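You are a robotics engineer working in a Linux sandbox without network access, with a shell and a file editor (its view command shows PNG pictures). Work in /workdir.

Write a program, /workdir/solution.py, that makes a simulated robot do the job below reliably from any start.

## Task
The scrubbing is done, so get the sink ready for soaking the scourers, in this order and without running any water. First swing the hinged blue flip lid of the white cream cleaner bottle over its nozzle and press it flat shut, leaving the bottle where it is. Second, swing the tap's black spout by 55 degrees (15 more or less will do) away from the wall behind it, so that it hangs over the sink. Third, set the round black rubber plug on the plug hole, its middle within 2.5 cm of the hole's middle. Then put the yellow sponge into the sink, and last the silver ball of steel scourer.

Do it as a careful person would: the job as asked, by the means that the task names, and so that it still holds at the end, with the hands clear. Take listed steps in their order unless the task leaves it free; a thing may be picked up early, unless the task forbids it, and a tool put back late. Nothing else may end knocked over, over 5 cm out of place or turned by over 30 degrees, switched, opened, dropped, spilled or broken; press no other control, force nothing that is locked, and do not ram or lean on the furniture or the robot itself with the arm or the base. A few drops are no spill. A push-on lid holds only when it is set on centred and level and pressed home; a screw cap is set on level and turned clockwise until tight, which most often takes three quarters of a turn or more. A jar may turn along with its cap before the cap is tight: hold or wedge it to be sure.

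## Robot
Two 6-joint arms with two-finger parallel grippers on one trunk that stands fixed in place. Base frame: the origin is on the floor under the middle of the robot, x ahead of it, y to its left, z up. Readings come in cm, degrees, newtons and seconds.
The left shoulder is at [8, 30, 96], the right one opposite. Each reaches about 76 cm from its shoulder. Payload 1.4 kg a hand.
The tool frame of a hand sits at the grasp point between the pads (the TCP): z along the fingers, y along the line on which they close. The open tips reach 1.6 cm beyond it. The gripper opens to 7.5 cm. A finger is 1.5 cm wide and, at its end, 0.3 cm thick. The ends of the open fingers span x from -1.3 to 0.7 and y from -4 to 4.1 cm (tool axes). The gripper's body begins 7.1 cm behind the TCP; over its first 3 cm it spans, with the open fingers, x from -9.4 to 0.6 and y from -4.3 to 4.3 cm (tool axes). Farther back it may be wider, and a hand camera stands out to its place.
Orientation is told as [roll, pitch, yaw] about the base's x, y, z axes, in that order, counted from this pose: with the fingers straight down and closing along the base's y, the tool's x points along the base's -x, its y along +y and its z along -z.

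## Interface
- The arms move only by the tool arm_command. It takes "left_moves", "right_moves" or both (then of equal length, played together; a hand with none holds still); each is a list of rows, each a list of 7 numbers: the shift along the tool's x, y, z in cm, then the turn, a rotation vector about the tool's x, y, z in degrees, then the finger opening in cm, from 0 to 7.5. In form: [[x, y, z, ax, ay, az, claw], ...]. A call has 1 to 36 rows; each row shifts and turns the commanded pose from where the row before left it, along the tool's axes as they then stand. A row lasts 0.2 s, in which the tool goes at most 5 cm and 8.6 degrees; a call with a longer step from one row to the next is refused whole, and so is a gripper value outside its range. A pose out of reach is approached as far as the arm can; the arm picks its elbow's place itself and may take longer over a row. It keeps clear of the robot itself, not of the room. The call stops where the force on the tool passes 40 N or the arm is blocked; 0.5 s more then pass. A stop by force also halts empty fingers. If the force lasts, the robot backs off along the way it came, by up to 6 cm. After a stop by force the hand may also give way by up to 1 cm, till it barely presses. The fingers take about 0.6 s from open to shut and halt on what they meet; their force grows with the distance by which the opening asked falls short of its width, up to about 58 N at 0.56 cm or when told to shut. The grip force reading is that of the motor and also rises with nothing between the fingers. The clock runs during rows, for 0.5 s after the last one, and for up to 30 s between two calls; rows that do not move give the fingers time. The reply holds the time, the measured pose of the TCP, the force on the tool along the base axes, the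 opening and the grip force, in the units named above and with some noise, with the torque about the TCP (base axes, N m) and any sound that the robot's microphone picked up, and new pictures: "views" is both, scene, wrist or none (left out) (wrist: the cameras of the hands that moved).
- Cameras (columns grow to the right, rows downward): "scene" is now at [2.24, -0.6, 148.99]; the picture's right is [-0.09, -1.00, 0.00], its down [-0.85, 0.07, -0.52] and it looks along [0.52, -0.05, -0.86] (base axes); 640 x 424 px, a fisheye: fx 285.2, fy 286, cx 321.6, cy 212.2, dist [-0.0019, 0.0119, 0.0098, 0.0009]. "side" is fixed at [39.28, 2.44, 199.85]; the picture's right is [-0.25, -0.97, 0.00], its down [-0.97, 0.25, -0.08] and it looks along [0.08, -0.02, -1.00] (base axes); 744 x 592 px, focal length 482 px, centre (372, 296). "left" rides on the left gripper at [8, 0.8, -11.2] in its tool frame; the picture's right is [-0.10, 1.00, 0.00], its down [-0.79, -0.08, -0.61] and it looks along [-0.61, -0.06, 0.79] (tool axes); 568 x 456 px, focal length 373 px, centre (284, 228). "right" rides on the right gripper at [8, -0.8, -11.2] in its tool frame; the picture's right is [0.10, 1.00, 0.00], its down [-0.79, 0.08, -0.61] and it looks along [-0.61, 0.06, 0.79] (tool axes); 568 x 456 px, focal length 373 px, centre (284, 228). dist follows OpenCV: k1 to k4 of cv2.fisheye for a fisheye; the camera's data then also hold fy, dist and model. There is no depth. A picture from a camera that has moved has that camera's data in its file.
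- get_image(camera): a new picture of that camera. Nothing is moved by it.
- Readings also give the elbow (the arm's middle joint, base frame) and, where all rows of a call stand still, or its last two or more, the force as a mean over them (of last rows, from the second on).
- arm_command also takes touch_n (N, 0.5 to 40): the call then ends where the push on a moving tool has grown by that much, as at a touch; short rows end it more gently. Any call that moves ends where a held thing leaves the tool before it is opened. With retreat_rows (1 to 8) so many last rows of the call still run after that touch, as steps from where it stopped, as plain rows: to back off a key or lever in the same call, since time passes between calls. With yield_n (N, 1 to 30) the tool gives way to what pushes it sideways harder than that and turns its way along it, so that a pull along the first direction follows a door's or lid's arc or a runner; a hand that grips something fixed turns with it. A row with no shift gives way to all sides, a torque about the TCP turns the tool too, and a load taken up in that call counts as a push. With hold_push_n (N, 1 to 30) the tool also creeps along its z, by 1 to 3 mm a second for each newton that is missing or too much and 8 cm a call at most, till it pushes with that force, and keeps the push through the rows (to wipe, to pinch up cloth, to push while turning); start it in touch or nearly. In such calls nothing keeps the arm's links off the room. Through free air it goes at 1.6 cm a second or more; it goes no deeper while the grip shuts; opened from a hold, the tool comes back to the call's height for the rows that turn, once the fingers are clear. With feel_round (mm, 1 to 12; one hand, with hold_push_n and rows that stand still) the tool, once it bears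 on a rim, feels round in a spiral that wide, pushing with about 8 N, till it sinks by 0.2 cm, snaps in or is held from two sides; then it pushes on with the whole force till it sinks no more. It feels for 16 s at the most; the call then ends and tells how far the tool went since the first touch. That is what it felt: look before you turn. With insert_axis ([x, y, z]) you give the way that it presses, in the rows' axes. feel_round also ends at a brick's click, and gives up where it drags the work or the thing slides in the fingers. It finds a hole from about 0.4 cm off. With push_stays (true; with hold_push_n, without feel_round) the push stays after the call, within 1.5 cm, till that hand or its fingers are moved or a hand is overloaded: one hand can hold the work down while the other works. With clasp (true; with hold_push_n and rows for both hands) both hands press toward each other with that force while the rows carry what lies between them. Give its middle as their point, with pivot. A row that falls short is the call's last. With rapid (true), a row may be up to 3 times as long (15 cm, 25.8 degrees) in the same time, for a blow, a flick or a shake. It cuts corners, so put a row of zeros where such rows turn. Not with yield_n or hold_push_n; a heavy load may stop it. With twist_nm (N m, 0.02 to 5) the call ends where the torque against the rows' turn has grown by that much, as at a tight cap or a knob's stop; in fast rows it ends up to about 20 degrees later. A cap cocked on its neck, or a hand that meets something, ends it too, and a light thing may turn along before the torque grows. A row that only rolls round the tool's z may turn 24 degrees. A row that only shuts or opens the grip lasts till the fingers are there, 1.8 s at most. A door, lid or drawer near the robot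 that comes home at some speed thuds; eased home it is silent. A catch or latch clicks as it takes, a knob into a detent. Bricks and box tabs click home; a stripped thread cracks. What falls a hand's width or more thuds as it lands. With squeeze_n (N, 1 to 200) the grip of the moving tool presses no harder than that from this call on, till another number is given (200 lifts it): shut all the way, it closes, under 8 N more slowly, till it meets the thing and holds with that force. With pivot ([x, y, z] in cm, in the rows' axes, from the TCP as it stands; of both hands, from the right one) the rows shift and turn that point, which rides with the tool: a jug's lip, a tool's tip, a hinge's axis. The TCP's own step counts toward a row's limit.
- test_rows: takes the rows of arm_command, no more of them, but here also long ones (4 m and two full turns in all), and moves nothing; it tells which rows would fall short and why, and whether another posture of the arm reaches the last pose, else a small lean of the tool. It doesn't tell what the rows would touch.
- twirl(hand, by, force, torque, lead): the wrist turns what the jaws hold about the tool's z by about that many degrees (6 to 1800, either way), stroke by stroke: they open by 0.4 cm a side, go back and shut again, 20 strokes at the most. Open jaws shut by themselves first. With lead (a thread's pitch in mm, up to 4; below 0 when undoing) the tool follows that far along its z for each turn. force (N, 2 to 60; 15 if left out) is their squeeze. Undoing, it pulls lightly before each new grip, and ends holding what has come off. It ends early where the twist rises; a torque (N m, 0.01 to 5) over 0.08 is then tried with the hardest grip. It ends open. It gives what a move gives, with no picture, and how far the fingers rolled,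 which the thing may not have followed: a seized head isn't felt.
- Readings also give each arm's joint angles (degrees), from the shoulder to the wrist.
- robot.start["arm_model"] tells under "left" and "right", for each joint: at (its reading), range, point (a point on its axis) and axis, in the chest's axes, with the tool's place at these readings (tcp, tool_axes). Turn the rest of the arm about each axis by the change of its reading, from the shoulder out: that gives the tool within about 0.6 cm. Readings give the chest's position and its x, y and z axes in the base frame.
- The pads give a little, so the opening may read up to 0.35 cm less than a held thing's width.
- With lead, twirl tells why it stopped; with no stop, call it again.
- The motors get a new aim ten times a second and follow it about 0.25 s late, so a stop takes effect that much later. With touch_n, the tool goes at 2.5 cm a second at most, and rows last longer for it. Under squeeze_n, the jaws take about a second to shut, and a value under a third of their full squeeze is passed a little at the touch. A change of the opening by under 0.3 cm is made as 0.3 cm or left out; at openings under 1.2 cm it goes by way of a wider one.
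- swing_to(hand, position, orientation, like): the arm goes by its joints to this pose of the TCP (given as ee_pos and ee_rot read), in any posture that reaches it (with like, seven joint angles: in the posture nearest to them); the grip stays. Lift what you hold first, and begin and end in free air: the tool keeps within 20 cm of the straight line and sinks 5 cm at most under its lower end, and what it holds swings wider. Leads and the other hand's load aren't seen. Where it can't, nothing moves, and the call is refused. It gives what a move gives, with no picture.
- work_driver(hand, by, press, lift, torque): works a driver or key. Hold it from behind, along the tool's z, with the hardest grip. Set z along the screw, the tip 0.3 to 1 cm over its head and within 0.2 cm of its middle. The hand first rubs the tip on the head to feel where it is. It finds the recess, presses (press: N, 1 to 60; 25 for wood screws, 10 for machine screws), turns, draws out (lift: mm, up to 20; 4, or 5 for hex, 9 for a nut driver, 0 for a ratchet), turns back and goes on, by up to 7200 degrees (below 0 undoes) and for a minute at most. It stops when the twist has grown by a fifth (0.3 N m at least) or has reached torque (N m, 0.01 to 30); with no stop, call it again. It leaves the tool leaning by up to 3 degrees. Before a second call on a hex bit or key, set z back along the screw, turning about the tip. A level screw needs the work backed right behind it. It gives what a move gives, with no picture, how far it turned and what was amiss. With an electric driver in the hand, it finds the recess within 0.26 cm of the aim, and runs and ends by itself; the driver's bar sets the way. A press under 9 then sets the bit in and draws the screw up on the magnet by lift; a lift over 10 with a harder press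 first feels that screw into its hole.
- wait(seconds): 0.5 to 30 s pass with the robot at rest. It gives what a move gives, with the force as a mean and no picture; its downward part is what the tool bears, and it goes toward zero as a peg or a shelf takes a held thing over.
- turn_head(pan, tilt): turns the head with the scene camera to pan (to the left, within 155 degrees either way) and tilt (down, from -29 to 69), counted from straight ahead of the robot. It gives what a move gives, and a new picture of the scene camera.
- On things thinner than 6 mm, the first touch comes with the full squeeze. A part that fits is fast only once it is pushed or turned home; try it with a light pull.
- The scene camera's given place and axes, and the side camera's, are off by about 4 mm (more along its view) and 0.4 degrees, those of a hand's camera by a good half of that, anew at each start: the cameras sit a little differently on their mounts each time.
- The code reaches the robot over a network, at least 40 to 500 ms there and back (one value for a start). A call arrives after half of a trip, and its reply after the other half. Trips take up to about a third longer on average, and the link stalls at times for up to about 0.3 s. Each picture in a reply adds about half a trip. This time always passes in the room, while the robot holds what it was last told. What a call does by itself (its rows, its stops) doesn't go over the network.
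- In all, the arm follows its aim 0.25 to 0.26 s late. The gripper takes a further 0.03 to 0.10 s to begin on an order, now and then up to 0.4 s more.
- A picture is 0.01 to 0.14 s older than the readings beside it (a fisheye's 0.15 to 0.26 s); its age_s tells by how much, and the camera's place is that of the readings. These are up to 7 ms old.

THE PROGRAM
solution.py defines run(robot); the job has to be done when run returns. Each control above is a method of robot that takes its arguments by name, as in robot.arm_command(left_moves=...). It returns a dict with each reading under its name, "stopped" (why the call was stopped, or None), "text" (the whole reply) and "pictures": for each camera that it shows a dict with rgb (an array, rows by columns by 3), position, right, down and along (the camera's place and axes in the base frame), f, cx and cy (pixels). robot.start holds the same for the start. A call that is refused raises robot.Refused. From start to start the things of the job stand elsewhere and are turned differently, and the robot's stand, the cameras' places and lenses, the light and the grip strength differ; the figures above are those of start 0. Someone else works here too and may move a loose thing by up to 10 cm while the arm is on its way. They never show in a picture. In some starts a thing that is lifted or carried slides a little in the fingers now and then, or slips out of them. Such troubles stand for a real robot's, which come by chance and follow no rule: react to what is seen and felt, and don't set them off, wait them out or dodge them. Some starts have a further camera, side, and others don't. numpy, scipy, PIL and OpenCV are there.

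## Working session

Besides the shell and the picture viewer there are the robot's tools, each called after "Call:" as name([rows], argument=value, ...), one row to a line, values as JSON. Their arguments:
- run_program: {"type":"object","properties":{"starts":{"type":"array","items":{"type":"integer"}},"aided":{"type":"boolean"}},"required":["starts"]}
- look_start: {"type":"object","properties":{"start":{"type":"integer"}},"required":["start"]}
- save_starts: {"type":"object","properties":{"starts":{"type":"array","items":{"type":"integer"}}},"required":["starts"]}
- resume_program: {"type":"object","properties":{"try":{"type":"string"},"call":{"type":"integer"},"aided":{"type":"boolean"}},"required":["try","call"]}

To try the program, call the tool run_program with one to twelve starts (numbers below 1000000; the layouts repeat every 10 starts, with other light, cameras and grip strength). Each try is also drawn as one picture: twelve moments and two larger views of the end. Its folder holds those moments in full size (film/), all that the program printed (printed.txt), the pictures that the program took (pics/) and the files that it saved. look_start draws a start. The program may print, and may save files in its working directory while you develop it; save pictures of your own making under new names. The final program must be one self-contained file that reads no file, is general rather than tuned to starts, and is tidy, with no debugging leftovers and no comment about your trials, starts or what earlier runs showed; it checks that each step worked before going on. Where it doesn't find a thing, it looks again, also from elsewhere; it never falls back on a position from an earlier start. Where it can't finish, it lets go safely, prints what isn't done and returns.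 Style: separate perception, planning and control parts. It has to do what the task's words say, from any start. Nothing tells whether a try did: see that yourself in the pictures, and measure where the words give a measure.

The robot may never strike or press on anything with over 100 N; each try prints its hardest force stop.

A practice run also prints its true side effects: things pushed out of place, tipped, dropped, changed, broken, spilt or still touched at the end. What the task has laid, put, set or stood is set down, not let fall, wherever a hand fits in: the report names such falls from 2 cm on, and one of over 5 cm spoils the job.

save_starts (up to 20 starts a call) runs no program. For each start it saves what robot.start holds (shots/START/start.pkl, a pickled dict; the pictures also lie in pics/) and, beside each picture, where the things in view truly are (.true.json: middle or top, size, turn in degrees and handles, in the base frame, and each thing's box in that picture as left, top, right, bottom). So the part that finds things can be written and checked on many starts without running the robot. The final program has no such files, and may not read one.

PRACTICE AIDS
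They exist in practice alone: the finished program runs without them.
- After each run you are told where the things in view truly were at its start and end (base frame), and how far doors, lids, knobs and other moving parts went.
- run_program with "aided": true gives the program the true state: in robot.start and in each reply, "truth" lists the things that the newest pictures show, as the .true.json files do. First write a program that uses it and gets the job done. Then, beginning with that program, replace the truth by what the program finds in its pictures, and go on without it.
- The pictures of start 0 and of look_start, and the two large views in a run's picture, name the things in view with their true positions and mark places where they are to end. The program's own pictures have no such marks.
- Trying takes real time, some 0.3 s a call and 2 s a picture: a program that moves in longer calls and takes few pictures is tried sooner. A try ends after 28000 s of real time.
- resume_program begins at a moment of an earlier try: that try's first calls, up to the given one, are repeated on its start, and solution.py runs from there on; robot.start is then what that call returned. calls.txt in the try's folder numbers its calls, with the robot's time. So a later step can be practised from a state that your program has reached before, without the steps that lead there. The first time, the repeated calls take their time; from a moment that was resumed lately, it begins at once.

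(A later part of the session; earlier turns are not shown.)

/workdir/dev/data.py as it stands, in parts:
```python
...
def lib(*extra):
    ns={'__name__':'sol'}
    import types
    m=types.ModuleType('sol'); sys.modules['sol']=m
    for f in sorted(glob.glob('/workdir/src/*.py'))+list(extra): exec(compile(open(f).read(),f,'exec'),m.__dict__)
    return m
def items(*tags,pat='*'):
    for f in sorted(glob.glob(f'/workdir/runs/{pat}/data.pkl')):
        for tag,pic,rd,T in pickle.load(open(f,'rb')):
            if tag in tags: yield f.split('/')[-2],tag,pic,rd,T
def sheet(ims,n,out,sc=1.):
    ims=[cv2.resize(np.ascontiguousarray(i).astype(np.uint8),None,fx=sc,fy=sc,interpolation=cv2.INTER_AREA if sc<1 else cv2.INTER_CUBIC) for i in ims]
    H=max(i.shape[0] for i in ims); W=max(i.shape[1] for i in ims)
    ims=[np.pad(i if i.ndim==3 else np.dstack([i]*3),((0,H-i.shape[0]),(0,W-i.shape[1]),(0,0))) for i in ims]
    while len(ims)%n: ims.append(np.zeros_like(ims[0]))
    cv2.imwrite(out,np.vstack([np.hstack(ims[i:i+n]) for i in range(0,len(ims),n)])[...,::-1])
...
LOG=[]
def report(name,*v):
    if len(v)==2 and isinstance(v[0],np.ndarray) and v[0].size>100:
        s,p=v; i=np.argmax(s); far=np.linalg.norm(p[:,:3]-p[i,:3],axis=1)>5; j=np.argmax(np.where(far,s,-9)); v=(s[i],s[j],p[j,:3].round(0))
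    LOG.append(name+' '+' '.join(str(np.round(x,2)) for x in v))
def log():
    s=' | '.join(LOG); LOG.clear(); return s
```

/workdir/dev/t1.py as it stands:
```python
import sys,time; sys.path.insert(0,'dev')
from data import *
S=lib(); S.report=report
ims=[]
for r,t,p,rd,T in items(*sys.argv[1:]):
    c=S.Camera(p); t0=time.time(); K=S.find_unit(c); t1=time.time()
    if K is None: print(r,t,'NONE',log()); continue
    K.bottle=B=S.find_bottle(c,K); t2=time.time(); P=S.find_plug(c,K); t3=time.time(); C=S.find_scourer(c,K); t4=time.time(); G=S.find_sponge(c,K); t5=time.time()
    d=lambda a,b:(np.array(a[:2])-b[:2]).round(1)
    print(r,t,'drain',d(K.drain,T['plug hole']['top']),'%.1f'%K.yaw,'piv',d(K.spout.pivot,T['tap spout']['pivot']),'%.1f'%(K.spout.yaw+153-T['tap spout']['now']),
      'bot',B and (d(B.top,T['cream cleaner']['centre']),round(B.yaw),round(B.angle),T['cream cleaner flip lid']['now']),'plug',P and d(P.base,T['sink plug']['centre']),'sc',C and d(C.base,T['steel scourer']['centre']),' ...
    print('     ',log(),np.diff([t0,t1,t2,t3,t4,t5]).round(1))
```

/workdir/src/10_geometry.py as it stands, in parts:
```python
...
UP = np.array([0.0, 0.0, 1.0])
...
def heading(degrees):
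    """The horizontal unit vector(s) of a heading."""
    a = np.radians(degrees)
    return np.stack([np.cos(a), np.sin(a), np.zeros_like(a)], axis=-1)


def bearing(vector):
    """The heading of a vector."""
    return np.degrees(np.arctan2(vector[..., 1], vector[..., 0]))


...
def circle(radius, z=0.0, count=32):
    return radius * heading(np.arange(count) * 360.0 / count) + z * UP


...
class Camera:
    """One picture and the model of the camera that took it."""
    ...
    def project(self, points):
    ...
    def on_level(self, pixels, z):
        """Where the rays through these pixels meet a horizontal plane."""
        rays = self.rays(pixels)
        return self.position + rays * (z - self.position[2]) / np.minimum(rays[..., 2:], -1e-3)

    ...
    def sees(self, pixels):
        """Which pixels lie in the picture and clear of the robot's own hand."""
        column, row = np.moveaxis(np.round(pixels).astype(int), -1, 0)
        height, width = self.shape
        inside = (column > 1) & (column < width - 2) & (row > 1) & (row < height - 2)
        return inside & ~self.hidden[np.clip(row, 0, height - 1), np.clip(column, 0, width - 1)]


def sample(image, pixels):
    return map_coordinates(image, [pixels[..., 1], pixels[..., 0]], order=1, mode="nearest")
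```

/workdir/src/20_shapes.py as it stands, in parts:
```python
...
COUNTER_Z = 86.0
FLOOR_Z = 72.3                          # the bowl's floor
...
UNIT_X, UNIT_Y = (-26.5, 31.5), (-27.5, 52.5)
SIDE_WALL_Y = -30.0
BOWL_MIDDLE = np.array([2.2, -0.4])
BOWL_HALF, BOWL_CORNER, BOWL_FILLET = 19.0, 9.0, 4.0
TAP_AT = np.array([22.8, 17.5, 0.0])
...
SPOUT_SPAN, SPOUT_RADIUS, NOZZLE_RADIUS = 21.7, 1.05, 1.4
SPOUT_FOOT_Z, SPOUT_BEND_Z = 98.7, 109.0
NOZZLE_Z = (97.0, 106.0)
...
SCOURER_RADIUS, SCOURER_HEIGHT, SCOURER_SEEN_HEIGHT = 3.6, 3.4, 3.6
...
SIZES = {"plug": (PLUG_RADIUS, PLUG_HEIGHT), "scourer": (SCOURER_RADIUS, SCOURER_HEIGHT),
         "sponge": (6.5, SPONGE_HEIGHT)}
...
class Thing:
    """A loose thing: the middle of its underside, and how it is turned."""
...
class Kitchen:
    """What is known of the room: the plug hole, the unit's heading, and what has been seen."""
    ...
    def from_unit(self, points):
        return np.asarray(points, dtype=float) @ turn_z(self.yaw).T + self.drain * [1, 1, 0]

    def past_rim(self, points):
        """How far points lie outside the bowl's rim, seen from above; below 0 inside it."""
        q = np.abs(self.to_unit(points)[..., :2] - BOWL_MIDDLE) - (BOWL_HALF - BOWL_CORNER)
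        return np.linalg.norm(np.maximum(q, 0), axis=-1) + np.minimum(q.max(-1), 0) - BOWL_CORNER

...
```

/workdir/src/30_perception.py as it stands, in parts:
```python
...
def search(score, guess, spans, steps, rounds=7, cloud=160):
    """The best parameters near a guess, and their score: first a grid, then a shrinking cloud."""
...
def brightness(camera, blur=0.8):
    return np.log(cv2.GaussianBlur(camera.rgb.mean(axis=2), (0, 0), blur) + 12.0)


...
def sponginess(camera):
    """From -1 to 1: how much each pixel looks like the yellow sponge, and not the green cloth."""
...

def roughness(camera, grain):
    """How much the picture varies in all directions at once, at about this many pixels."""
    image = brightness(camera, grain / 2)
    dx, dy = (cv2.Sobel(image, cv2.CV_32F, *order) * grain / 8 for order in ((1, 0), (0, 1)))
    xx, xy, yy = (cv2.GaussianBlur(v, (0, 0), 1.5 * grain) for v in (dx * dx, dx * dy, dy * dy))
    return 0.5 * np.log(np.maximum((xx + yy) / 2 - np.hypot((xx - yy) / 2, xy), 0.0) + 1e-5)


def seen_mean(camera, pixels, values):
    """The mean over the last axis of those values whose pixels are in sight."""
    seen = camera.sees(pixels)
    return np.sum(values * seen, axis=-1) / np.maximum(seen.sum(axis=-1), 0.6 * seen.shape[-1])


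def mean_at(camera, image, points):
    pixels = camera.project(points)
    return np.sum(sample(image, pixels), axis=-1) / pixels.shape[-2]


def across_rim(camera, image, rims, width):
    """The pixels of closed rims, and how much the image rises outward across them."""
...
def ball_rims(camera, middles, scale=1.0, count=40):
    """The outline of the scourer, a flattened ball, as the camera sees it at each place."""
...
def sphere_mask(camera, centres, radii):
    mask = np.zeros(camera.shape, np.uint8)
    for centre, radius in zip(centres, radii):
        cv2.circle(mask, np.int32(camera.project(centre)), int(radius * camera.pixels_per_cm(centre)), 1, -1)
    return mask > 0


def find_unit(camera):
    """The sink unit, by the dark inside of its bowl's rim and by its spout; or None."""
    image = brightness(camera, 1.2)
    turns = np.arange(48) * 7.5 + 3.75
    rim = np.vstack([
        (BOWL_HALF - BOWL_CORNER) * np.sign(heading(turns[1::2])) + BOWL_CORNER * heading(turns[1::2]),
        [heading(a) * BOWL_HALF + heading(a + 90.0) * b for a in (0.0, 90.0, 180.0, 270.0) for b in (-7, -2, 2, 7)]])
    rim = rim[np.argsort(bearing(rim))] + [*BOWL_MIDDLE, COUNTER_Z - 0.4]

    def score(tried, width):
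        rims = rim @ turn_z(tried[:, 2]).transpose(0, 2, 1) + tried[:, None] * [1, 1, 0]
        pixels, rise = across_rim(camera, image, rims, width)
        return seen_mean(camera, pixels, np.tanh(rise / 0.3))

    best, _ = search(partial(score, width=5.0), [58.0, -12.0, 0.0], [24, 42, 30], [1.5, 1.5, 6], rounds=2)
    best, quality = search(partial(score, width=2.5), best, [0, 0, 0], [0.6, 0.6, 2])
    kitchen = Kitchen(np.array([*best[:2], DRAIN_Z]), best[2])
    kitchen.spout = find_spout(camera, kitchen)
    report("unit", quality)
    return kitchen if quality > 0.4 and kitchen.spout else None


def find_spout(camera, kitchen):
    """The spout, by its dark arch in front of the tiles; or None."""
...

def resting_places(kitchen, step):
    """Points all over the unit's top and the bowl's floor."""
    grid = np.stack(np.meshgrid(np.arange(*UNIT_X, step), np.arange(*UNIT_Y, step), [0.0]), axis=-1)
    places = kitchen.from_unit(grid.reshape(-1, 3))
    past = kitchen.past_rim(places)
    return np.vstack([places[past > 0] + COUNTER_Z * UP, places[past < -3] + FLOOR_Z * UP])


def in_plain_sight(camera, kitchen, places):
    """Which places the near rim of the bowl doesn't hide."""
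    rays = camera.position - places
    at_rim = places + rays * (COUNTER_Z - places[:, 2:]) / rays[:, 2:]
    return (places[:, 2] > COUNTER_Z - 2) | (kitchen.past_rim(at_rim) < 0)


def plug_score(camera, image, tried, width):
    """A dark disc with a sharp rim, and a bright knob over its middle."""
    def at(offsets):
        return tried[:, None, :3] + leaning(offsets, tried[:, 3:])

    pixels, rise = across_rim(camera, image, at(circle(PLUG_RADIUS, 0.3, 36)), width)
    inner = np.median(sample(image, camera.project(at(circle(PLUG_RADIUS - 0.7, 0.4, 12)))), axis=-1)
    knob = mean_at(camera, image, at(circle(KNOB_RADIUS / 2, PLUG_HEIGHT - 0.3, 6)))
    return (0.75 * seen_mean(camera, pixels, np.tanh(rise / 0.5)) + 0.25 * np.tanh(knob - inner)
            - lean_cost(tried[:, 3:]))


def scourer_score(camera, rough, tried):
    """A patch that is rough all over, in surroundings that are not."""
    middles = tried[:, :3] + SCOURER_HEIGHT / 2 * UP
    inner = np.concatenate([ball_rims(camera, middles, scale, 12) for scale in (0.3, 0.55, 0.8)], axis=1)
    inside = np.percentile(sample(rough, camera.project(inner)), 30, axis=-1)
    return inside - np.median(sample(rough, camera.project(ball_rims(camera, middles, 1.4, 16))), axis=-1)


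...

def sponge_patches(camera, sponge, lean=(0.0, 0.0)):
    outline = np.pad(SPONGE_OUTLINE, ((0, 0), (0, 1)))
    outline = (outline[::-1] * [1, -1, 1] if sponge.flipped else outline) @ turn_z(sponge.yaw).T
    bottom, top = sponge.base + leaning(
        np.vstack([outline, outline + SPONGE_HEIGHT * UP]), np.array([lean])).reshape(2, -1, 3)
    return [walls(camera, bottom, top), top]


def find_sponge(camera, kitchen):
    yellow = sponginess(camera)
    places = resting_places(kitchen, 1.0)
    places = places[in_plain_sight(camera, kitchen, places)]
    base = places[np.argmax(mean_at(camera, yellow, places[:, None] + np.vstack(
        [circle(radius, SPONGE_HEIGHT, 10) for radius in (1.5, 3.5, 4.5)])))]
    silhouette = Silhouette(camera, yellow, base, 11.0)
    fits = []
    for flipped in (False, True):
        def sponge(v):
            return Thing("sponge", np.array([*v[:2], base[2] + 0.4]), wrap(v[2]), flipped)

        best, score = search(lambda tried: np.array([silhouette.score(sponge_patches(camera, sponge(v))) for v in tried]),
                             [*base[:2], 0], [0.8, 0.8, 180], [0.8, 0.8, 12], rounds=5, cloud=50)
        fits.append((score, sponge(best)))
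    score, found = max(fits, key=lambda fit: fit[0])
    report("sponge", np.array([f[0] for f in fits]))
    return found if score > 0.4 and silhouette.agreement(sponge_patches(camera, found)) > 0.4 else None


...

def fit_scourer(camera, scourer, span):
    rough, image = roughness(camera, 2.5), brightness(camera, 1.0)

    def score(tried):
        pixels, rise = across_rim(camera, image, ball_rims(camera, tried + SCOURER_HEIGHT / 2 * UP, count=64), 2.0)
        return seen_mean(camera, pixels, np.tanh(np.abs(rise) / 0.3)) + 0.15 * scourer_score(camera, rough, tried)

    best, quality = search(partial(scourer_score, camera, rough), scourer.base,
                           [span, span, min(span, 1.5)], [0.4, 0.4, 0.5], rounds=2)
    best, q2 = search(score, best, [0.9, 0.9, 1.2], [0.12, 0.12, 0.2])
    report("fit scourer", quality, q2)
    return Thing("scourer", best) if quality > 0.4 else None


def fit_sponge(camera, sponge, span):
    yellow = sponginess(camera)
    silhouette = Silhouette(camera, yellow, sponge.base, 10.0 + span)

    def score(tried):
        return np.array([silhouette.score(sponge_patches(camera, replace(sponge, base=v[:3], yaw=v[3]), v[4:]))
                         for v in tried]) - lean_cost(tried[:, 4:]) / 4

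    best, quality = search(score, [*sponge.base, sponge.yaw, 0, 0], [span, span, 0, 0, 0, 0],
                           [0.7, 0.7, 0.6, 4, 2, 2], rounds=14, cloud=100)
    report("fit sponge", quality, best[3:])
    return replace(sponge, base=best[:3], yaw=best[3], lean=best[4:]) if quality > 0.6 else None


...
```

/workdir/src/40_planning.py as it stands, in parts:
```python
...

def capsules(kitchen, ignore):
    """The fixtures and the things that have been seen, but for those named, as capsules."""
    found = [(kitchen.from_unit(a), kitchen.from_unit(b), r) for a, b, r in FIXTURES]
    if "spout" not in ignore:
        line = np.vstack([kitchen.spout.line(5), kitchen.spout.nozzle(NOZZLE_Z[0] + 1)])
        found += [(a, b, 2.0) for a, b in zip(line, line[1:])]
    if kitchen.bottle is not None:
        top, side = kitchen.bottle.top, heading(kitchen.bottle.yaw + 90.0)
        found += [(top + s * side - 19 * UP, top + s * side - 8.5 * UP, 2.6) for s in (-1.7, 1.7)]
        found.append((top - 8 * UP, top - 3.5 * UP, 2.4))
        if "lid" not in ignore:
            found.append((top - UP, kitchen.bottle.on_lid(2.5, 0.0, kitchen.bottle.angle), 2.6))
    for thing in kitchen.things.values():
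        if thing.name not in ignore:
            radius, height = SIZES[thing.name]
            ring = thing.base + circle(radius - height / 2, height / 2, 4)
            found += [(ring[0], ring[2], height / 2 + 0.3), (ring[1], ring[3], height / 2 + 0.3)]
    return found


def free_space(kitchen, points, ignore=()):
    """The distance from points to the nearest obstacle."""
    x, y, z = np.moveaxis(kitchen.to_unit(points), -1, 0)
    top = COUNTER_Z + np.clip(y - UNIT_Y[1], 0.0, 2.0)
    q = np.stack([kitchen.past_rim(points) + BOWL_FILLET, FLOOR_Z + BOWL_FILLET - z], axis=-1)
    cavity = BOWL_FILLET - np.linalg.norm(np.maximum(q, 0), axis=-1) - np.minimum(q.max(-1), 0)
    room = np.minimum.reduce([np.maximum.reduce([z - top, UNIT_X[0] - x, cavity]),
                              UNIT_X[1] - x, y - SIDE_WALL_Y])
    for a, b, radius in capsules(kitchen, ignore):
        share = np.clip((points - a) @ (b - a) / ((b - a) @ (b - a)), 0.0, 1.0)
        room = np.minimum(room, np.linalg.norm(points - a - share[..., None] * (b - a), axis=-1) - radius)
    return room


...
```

View /workdir/tmp/m.png

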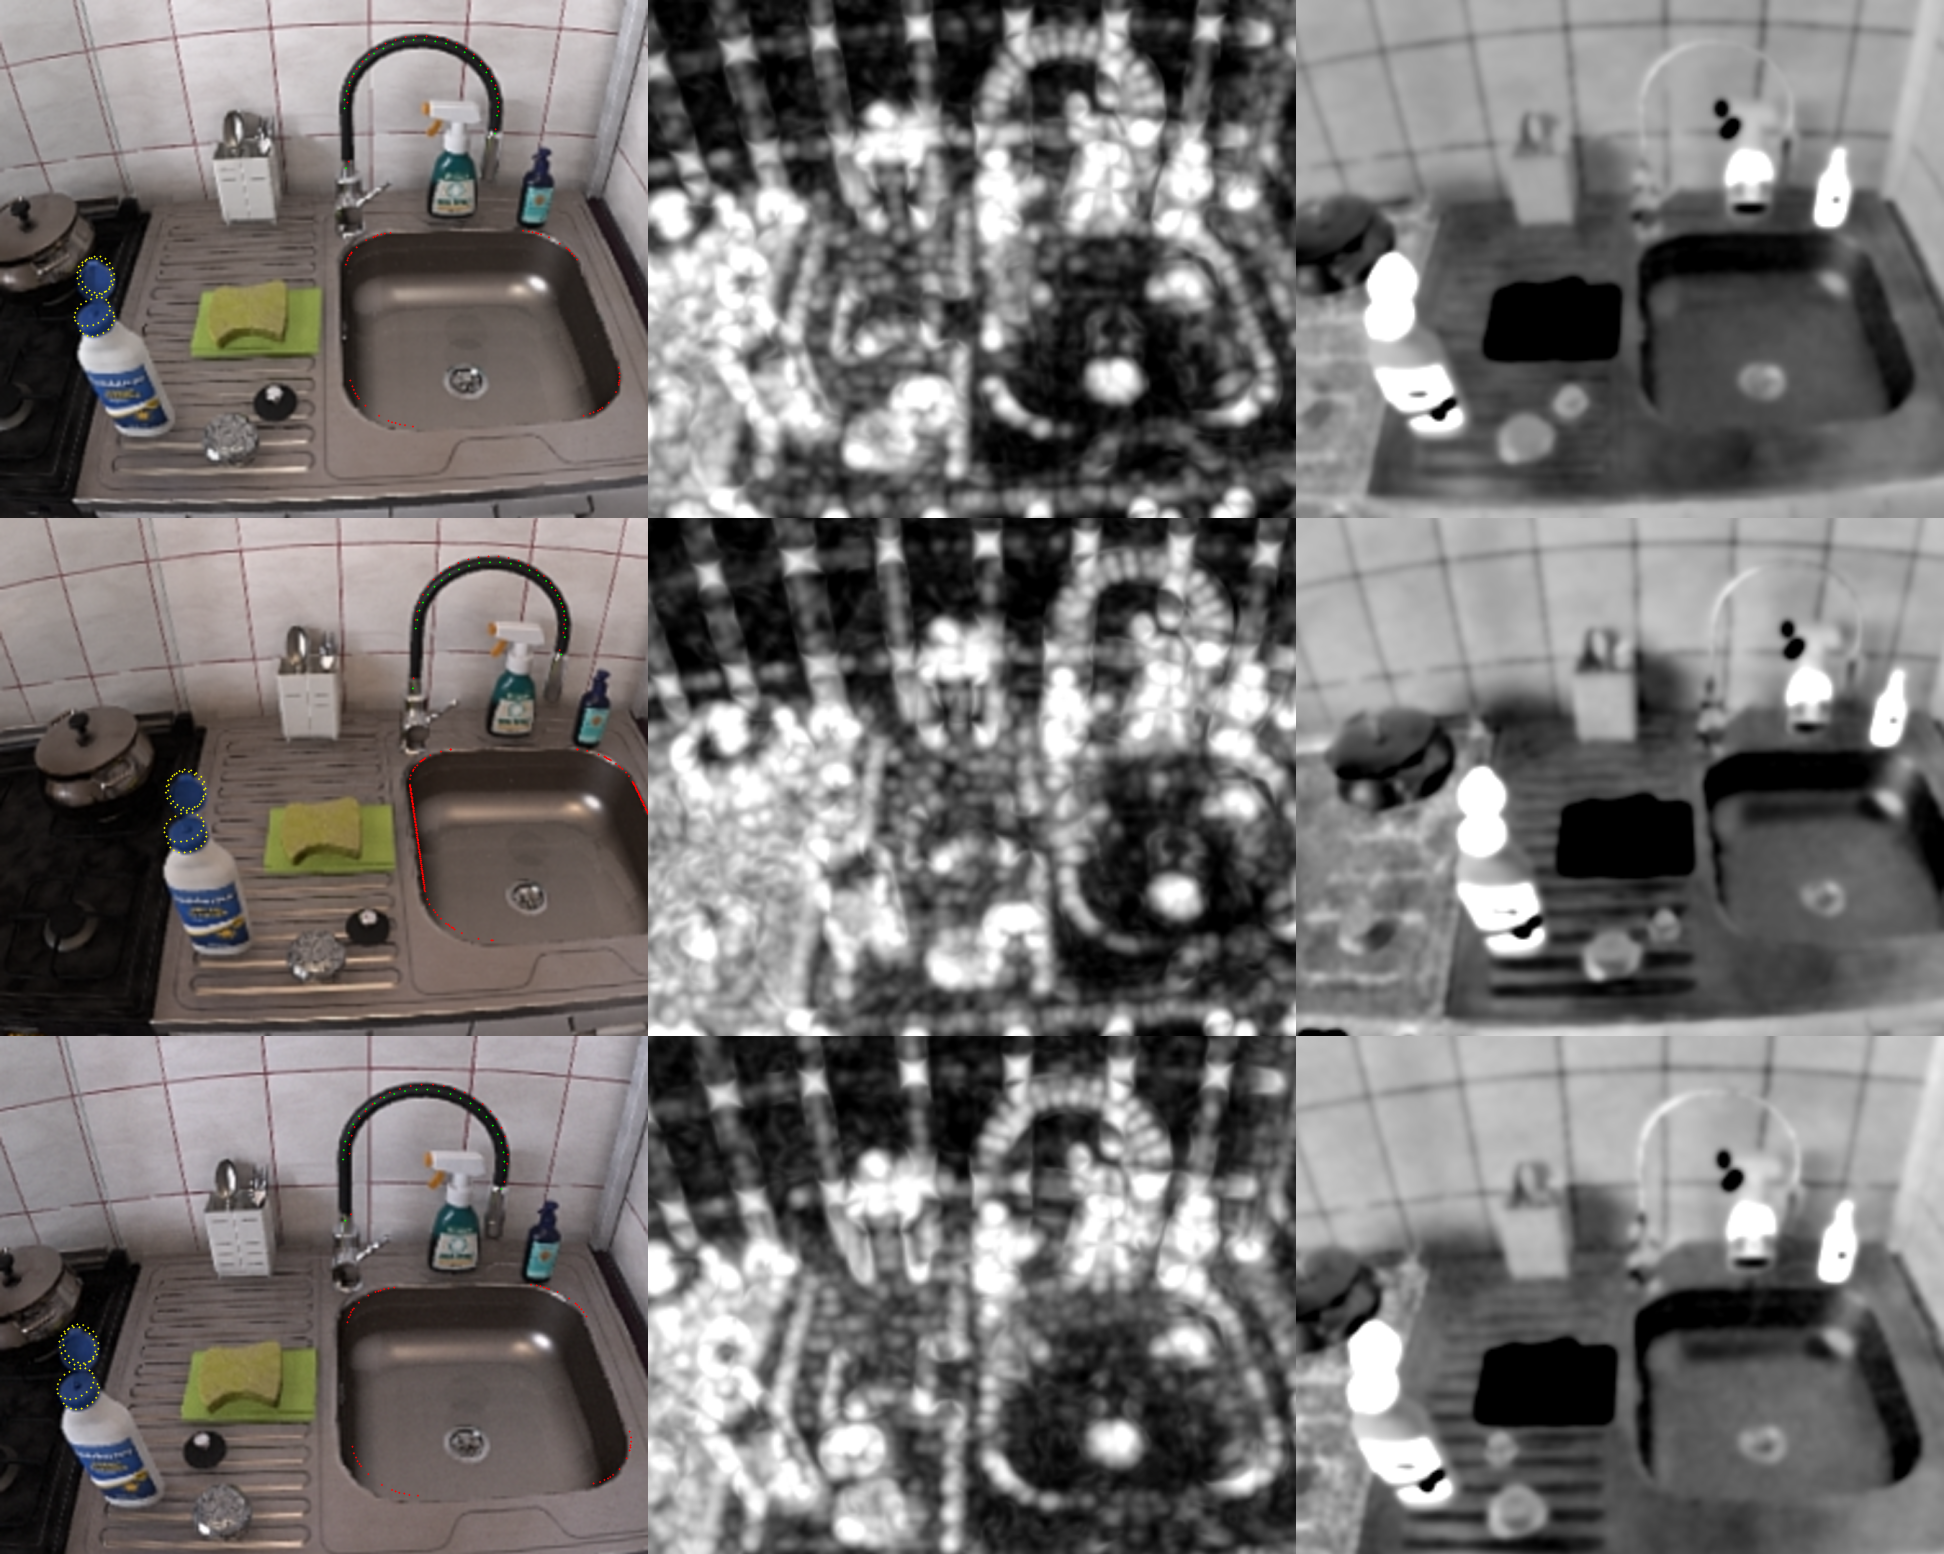

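```bash
cd /workdir && cat > dev/t3.py <<'E'
import sys,time; sys.path.insert(0,'dev')
from data import *
S=lib(); S.report=report
ims=[]
for r,t,p,rd,T in list(items('scourer2')):
    c=S.Camera(p); W=np.s_[0:230,130:440]
    rgb=cv2.GaussianBlur(c.rgb,(0,0),1.2)+10; rb=np.log(rgb[...,0]/rgb[...,2]); rb-=np.median(rb[W])
    ims+=[p['rgb'][W],np.clip((S.roughness(c,2.5)[W]+5.5)*80,0,255),np.clip(128-rb[W]*800,0,255)]
sheet(ims,6,'tmp/m.png')
# sizes
R=[];A=[]
for r,t,p,rd,T in items('head1','head2'):
    c=S.Camera(p); im=S.brightness(c,1.2); d=np.array(T['plug hole']['top'])
    def score(v):
        a=np.arange(64)*360/64+2.8; out=[]
        q=np.radians(a); 
        rims=np.array([ np.vstack([ (np.array([hx,hy,0])-cr*np.array([1,1,0]))*np.sign(S.heading(a[::2]))+cr*S.heading(a[::2]), [S.heading(k)*[hx,hy,0]+S.heading(k+90.)*b for k in(0.,90.,180.,270.) for b in(-7,-2,2,7)]]) for x,y,hx,hy,cr in v])
        rims=rims[:,np.argsort(S.bearing(rims[0]))]+[d[0],d[1],85.6]+np.pad(v[:,:2],((0,0),(0,1)))[:,None]
        px,rise=S.across_rim(c,im,rims,2.5); return np.tanh(rise/.3).mean(1)
    R.append(S.search(score,[1.8,0,19.5,19.5,9],[0]*5,[.6,.6,.5,.5,1],rounds=10)[0])
    K=S.Kitchen(d,0.); out=[]
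    for bz in(108.5,109,109.5,110):
        S.SPOUT_BEND_Z=bz; sp=S.find_spout(c,K); out+=[sp.pivot[0]-T['tap spout']['pivot'][0],sp.yaw+153-T['tap spout']['now'],float(LOG[-1].split()[1])]
    A.append(out)
print(np.mean(R,0),np.std(R,0)); A=np.array(A); print(A[::2].mean(0),'\n',A[::2].std(0),'\n',A[1::2].mean(0),'\n',A[1::2].std(0))
E
python dev/t3.py
```

```text
[ 1.27  0.39 18.61 19.42  8.18] [0.45 0.24 0.21 0.25 0.78]
[-0.7   1.92  0.69 -1.81  2.56  0.68 -3.05  2.21  0.66 -3.59 -1.9   0.62] 
 [ 0.95  2.06  0.02  0.82  1.82  0.02  1.6   7.63  0.02  2.1  11.03  0.02] 
 [-0.16  0.13  0.68 -1.04 -0.36  0.67 -1.82 -0.68  0.65 -3.72 -1.69  0.63] 
 [0.74 0.75 0.03 0.65 0.73 0.03 0.63 0.65 0.03 0.8  0.68 0.03]
```

View /workdir/tmp/m.png

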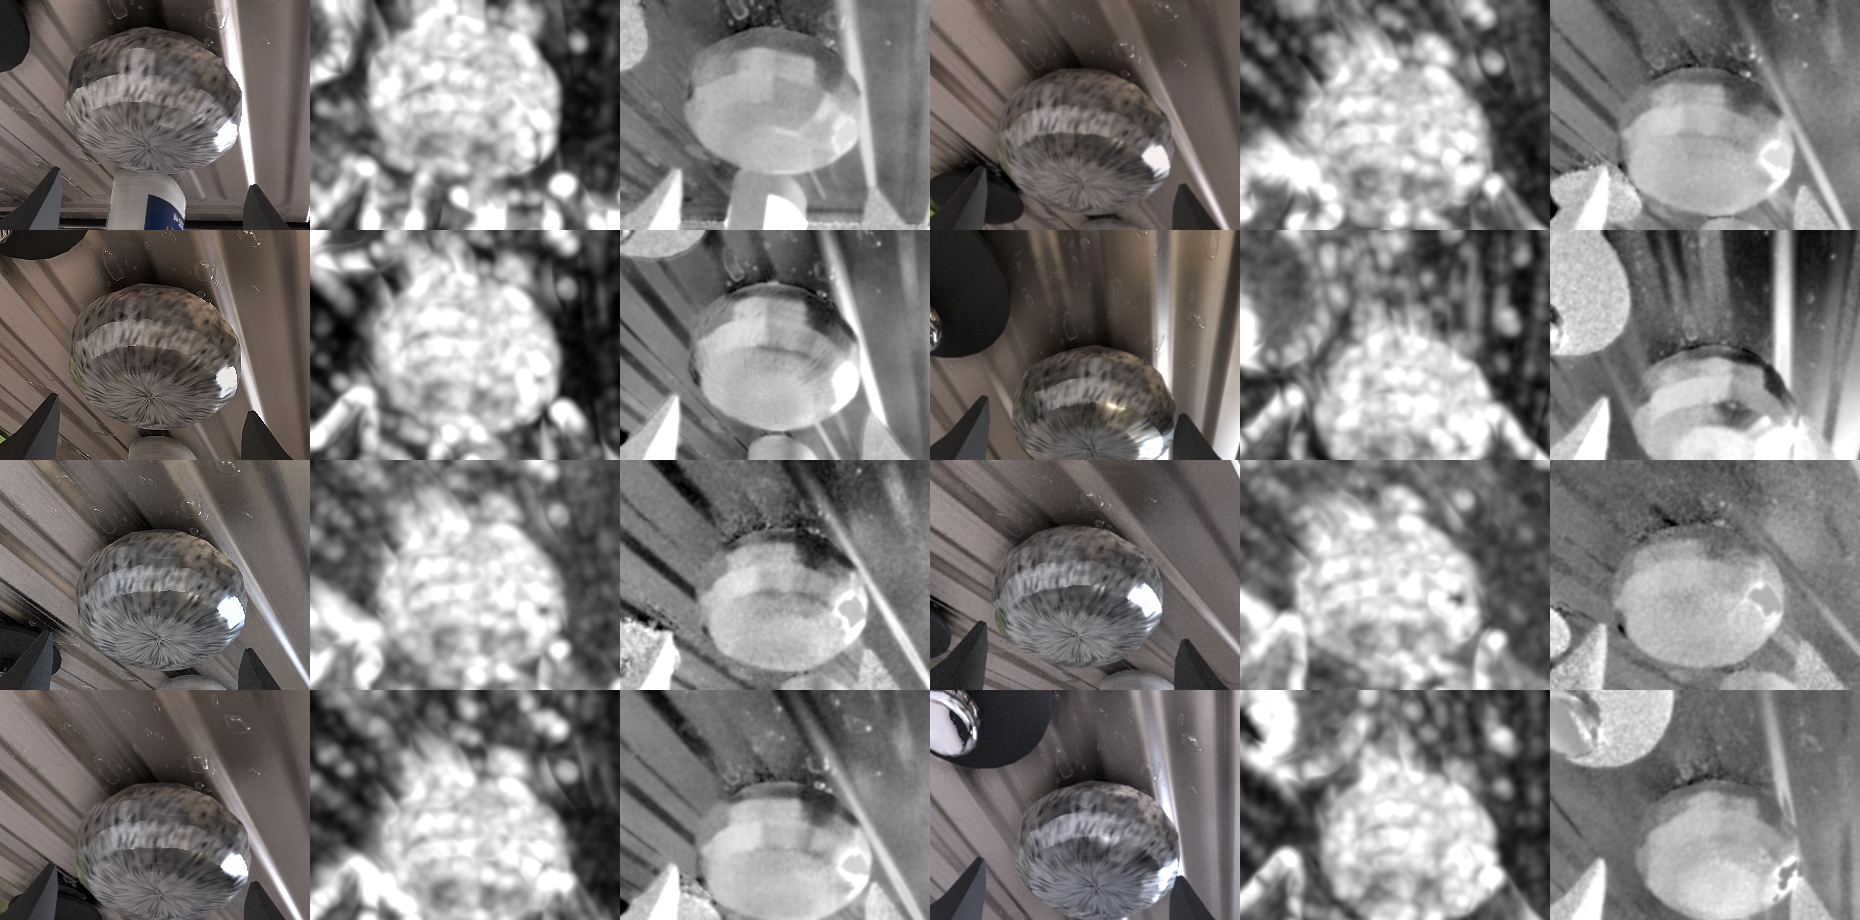

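```bash
cd /workdir && python - <<'E'
s=open('src/20_shapes.py').read()
s=s.replace("BOWL_MIDDLE = np.array([2.2, -0.4])\nBOWL_HALF, BOWL_CORNER, BOWL_FILLET = 19.0, 9.0, 4.0","BOWL_MIDDLE, BOWL_HALF = np.array([1.2, 0.0]), np.array([18.6, 19.3])\nBOWL_CORNER, BOWL_FILLET = 8.3, 4.0")
s=s.replace("98.7, 109.0","98.7, 108.3")
open('src/20_shapes.py','w').write(s)
s=open('src/30_perception.py').read()
a=s.index("    turns = np.arange(48)"); b=s.index("    def score(tried, width):\n        rims = rim")
s=s[:a]+'''    grid = np.stack(np.meshgrid(np.arange(-25, 25, 0.1), np.arange(-25, 25, 0.1), [COUNTER_Z - 0.4]), axis=-1)
    rim = grid[np.abs(Kitchen(np.zeros(3), 0.0).past_rim(grid)) < 0.05]
    rim = rim[np.argsort(bearing(rim))][::len(rim) // 44]

'''+s[b:]
a=s.index("def scourer_score"); b=s.index("def sponge_patches")
s=s[:a]+'''def scourer_score(camera, cues, tried):
    """A patch that is rougher and of a cooler grey than its surroundings."""
    middles = tried + SCOURER_HEIGHT / 2 * UP
    inner = camera.project(np.concatenate([ball_rims(camera, middles, s, 12) for s in (0.35, 0.6, 0.85)], axis=1))
    outer = camera.project(ball_rims(camera, middles, 1.25, 20))
    return sum(np.tanh(np.percentile(sample(cue, inner), 30, axis=-1) - np.median(sample(cue, outer), axis=-1))
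               for cue in cues) / len(cues)


def find_plug(camera, places):
    tried = np.pad(places, ((0, 0), (0, 2)))
    scores = plug_score(camera, brightness(camera), tried, 2.0)
    report("plug", scores, tried)
    return Thing("plug", places[np.argmax(scores)]) if scores.max() > 0.55 else None


def find_scourer(camera, places):
    rgb, image = cv2.GaussianBlur(camera.rgb, (0, 0), 1.0) + 10, brightness(camera, 1.0)
    vivid = np.clip(np.log(rgb.max(axis=2) / rgb.min(axis=2)) - 0.3, 0.0, 0.5)
    dark = np.clip(np.median(image[image > 3.0]) - image - 0.5, 0.0, 0.5)
    scores = scourer_score(camera, (roughness(camera, 1.2) / 1.5, coolness(camera)), places)
    scores -= 3 * mean_at(camera, vivid + dark, places[:, None] + circle(2.0, 2.0, 12))
    report("scourer", scores, places)
    return Thing("scourer", places[np.argmax(scores)]) if scores.max() > 0.35 else None


'''+s[b:]
s=s.replace('''def roughness(''','''def coolness(camera):
    """Higher where the colour is bluer; the steel of the sink is a warm grey."""
    rgb = cv2.GaussianBlur(camera.rgb, (0, 0), 1.2) + 10.0
    return np.log(rgb[..., 2] / rgb[..., 0]) / 0.08


def roughness(''')
a=s.index("def resting_places"); b=s.index("def plug_score")
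s=s[:a]+'''def resting_places(camera, kitchen):
    """The points of the unit's top and of the bowl's floor that this camera has in plain sight."""
    grid = np.stack(np.meshgrid(np.arange(*UNIT_X, 0.6), np.arange(*UNIT_Y, 0.6), [0.0]), axis=-1)
    places = kitchen.from_unit(grid.reshape(-1, 3))
    top, floor = (places[kitchen.past_rim(places) > 0] + COUNTER_Z * UP,
                  places[kitchen.past_rim(places) < -3] + FLOOR_Z * UP)
    past_near_rim = kitchen.past_rim(camera.on_level(camera.project(floor), COUNTER_Z)) < 0
    places = np.vstack([top, floor[past_near_rim]])
    bodies = [(np.linspace(a, b, 6), np.full(6, radius)) for a, b, radius in kitchen.capsules(tuple(SIZES))]
    behind = sphere_mask(camera, *map(np.concatenate, zip(*bodies)))
    pixels = camera.project(places + 1.5 * UP)
    return places[camera.sees(pixels) & (sample(behind.astype(np.float32), pixels) < 0.5)]


'''+s[b:]
s=s.replace('''def find_sponge(camera, kitchen):
    yellow = sponginess(camera)
    places = resting_places(kitchen, 1.0)
    places = places[in_plain_sight(camera, kitchen, places)]
''','''def find_sponge(camera, places):
    yellow = sponginess(camera)
''')
a=s.index("def fit_scourer"); b=s.index("def fit_sponge")
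s=s[:a]+'''def fit_scourer(camera, scourer, span):
    image, cool = brightness(camera, 1.0), coolness(camera)
    patch = partial(scourer_score, camera, (roughness(camera, 2.5) / 1.5, cool))

    def score(tried):
        rims = ball_rims(camera, tried + SCOURER_HEIGHT / 2 * UP, count=64)
        pixels, rise = across_rim(camera, image, rims, 2.0)
        edge = np.tanh(np.abs(rise) / 0.3) - np.tanh(2 * across_rim(camera, cool, rims, 3.0)[1])
        return seen_mean(camera, pixels, edge) + 0.5 * patch(tried)

    best, _ = search(patch, scourer.base, [span, span, min(span, 1.5)], [0.5, 0.5, 0.5], rounds=3)
    best, quality = search(score, best, [0.8, 0.8, 1.0], [0.16, 0.16, 0.25])
    report("fit scourer", quality, patch(best[None]))
    return Thing("scourer", best) if quality > 0.7 else None


'''+s[b:]
open('src/30_perception.py','w').write(s)
# capsules into Kitchen
p=open('src/40_planning.py').read()
a=p.index("def capsules"); b=p.index("def free_space")
body=p[a:b]; p=p[:a]+p[b:]; p=p.replace("capsules(kitchen, ignore)","kitchen.capsules(ignore)")
open('src/40_planning.py','w').write(p)
body=body.replace("def capsules(kitchen, ignore)","def capsules(self, ignore)").replace("kitchen.","self.").rstrip()+"\n"
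s=open('src/20_shapes.py').read()
s+="\n"+"".join(("    "+l if l.strip() else l) for l in body.splitlines(True))
open('src/20_shapes.py','w').write(s)
E
sed -i 's/P=S.find_plug(c,K)/PL=S.resting_places(c,K); P=S.find_plug(c,PL)/; s/S.find_scourer(c,K)/S.find_scourer(c,PL)/; s/S.find_sponge(c,K)/S.find_sponge(c,PL)/' dev/t1.py && python dev/t1.py head1 head3 | cut -c1-260
```

```text
006_start9 head1 drain [0.1 0.2] -1.2 piv [-0.3  0.2] 1.7 bot (array([0.1, 0.4]), 7, 150, 120.0) plug [0.3 0.2] sc [ 17.8 -32.8] sp (array([0.5, 0.3]), -1, False)
      spout 0.68 | unit 0.84 | bottle 0.89 | plug 0.78 0.63 [ 89. -47.  86.] | scourer 0.71 0.64 [42. 15. 86.] | sponge [0.86 0.84] [0.6 0.8 0.2 0.3 0.6]
006_start9 head3 drain [-0.   0.2] -0.8 piv [-0.1  0.2] -0.4 bot (array([0.1, 0.5]), -145, 87, 7.0) plug [0.6 0.1] sc [ 17.7 -32.9] sp (array([0.5, 0.4]), 0, False)
      spout 0.71 | unit 0.81 | bottle 0.92 | plug 0.78 0.61 [ 89. -46.  86.] | scourer 0.71 0.63 [42. 15. 86.] | sponge [0.86 0.85] [0.5 0.8 0.2 0.3 0.7]
007_start1 head1 drain [0.1 0.5] 0.2 piv [-0.   0.4] 2.1 bot (array([-0.1,  0.6]), -4, 105, 120.0) plug [-0.1  0.6] sc [ 18.4 -32. ] sp (array([0.8, 0.6]), 180, False)
      spout 0.72 | unit 0.83 | bottle 0.89 | plug 0.77 0.52 [ 85. -46.  86.] | scourer 0.65 0.57 [37. 15. 86.] | sponge [0.88 0.88] [0.5 0.8 0.3 0.3 0.7]
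007_start1 head3 drain [0.1 0.4] -0.0 piv [0.7 0.5] 0.8 bot (array([-0.1,  0.8]), -143, 84, -0.0) plug [0.1 0.5] sc [ 17.8 -32.1] sp (array([0.3, 0.6]), 0, False)
      spout 0.72 | unit 0.79 | bottle 0.89 | plug 0.77 0.54 [ 85. -46.  86.] | scourer 0.67 0.56 [37. 15. 86.] | sponge [0.89 0.88] [0.5 0.9 0.2 0.3 0.7]
007_start2 head1 drain [-0.2  0.4] 0.0 piv [-0.8  0.2] 3.5 bot (array([0.3, 0.5]), 8, 150, 120.0) plug [0.4 0. ] sc [-0.5  0.9] sp (array([0.4, 0.2]), 0, False)
      spout 0.67 | unit 0.86 | bottle 0.87 | plug 0.82 0.5 [ 89. -51.  86.] | scourer 0.72 0.58 [ 60. -23.  72.] | sponge [0.86 0.85] [0.5 0.8 0.2 0.3 0.6]
007_start2 head3 drain [-0.3  0.5] 0.8 piv [-0.  -0.1] -1.0 bot (array([0.4, 0.5]), -152, 92, -0.0) plug [-0.  -0.2] sc [-0.5  0.7] sp (array([0.4, 0.2]), -2, False)
      spout 0.68 | unit 0.84 | bottle 0.87 | plug 0.78 0.46 [ 38. -51.  86.] | scourer 0.71 0.6 [ 60. -23.  72.] | sponge [0.86 0.85] [0.5 0.8 0.2 0.3 0.6]
007_start3 head1 drain [-0.1  0.2] 2.1 piv [-1.6  0.1] 2.9 bot (array([-0.2, -0.2]), -4, 88, 120.0) plug [ 0.5 -0.5] sc [-0.4 -0. ] sp (array([ 0.8, -0.2]), -175, True)
      spout 0.66 | unit 0.8 | bottle 0.77 | plug 0.79 0.46 [ 38. -56.  86.] | scourer 0.66 0.59 [ 60. -29.  72.] | sponge [0.87 0.87] [0.5 0.8 0.2 0.3 0.7]
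007_start3 head3 drain [-0.2  0.2] 2.2 piv [-1.1  0.1] 0.7 bot (array([ 0.1, -0.1]), -160, 92, 41.2) plug [ 0.3 -0.5] sc [-0.5 -0.1] sp (array([ 0.3, -0.3]), -1, False)
      spout 0.62 | unit 0.77 | bottle 0.72 | plug 0.8 0.48 [ 38. -56.  86.] | scourer 0.68 0.59 [ 60. -29.  72.] | sponge [0.87 0.86] [0.5 0.9 0.2 0.4 0.8]
007_start4 head1 drain [-0.1  0.9] -1.0 piv [-0.6  0.7] 3.0 bot (array([0.3, 0.9]), 9, 150, 120.0) plug [1.  0.7] sc [-0.4  1.2] sp (array([0.4, 0.8]), -1, False)
      spout 0.71 | unit 0.83 | bottle 0.9 | plug 0.78 0.61 [ 83. -51.  86.] | scourer 0.62 0.56 [ 55. -23.  72.] | sponge [0.9  0.88] [0.6 1.  0.3 0.4 0.7]
007_start4 head3 drain [-0.1  0.9] -0.6 piv [0.4 0.4] -0.3 bot (array([0.4, 1. ]), -148, 85, -0.0) plug [0.7 0.7] sc [-0.1  1. ] sp (array([0.4, 0.8]), -1, False)
      spout 0.7 | unit 0.81 | bottle 0.9 | plug 0.8 0.57 [ 84. -51.  86.] | scourer 0.59 0.55 [ 55. -22.  72.] | sponge [0.9  0.88] [0.5 0.9 0.2 0.3 0.7]
008_start5 head1 drain [0.1 0.5] -0.1 piv [-0.4  0.1] 1.7 bot (array([-0.3,  0.5]), -3, 103, 120.0) plug [-0.1 -0.1] sc [ 17.2 -33.3] sp (array([0.2, 0. ]), 0, False)
      spout 0.66 | unit 0.77 | bottle 0.79 | plug 0.72 0.43 [ 89. -56.  86.] | scourer 0.66 0.62 [42.  5. 86.] | sponge [0.88 0.86] [0.6 0.8 0.3 0.3 0.7]
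008_start5 head3 drain [-0.2  0.2] 2.5 piv [-0.1  0.2] 1.5 bot (array([0. , 0.4]), -161, 92, -0.0) plug [ 0.1 -0.2] sc [ 17.5 -33. ] sp (array([0.2, 0. ]), -1, False)
      spout 0.66 | unit 0.76 | bottle 0.88 | plug 0.71 0.63 [ 37. -57.  86.] | scourer 0.65 0.63 [42.  5. 86.] | sponge [0.88 0.86] [0.5 0.8 0.2 0.3 0.7]
008_start6 head1 drain [-0.2  0.8] 0.6 piv [0.2 0.6] -1.5 bot (array([0.1, 0.9]), -4, 104, 120.0) plug [0.2 0.9] sc [ 17.5 -32.3] sp (array([0.3, 1. ]), -1, False)
      spout 0.71 | unit 0.84 | bottle 0.88 | plug 0.76 0.5 [ 84. -45.  86.] | scourer 0.61 0.61 [37. 16. 86.] | sponge [0.9  0.88] [0.5 0.9 0.3 0.3 0.6]
008_start6 head3 drain [-0.   0.9] -2.5 piv [0.3 0.8] 0.7 bot (array([0.1, 1.3]), -141, 89, -0.0) plug [-0.   0.9] sc [-0.7  1.1] sp (array([0.2, 1. ]), 0, False)
      spout 0.71 | unit 0.81 | bottle 0.89 | plug 0.75 0.6 [ 83. -46.  86.] | scourer 0.65 0.62 [ 55. -18.  72.] | sponge [0.9  0.89] [0.5 0.8 0.2 0.3 0.6]
008_start7 head1 drain [1.  0.1] 0.4 piv [1.7 0.2] 1.1 bot (array([0.3, 0.7]), 8, 150, 120.0) plug [0.8 0.3] sc [ 18.1 -32.5] sp (array([0.9, 0.6]), 1, False)
      spout 0.68 | unit 0.8 | bottle 0.92 | plug 0.83 0.49 [ 86. -51.  86.] | scourer 0.67 0.63 [37. 11. 86.] | sponge [0.91 0.89] [0.5 0.8 0.2 0.3 0.6]
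008_start7 head3 drain [1.  0.2] 0.8 piv [1.7 0.5] 0.8 bot (array([0.3, 0.8]), -149, 82, -0.0) plug [0.5 0.4] sc [ 19.3 -31.7] sp (array([0.9, 0.6]), 0, False)
      spout 0.69 | unit 0.79 | bottle 0.92 | plug 0.79 0.44 [ 86. -51.  86.] | scourer 0.68 0.62 [37. 11. 86.] | sponge [0.91 0.88] [0.5 0.8 0.2 0.3 0.6]
```

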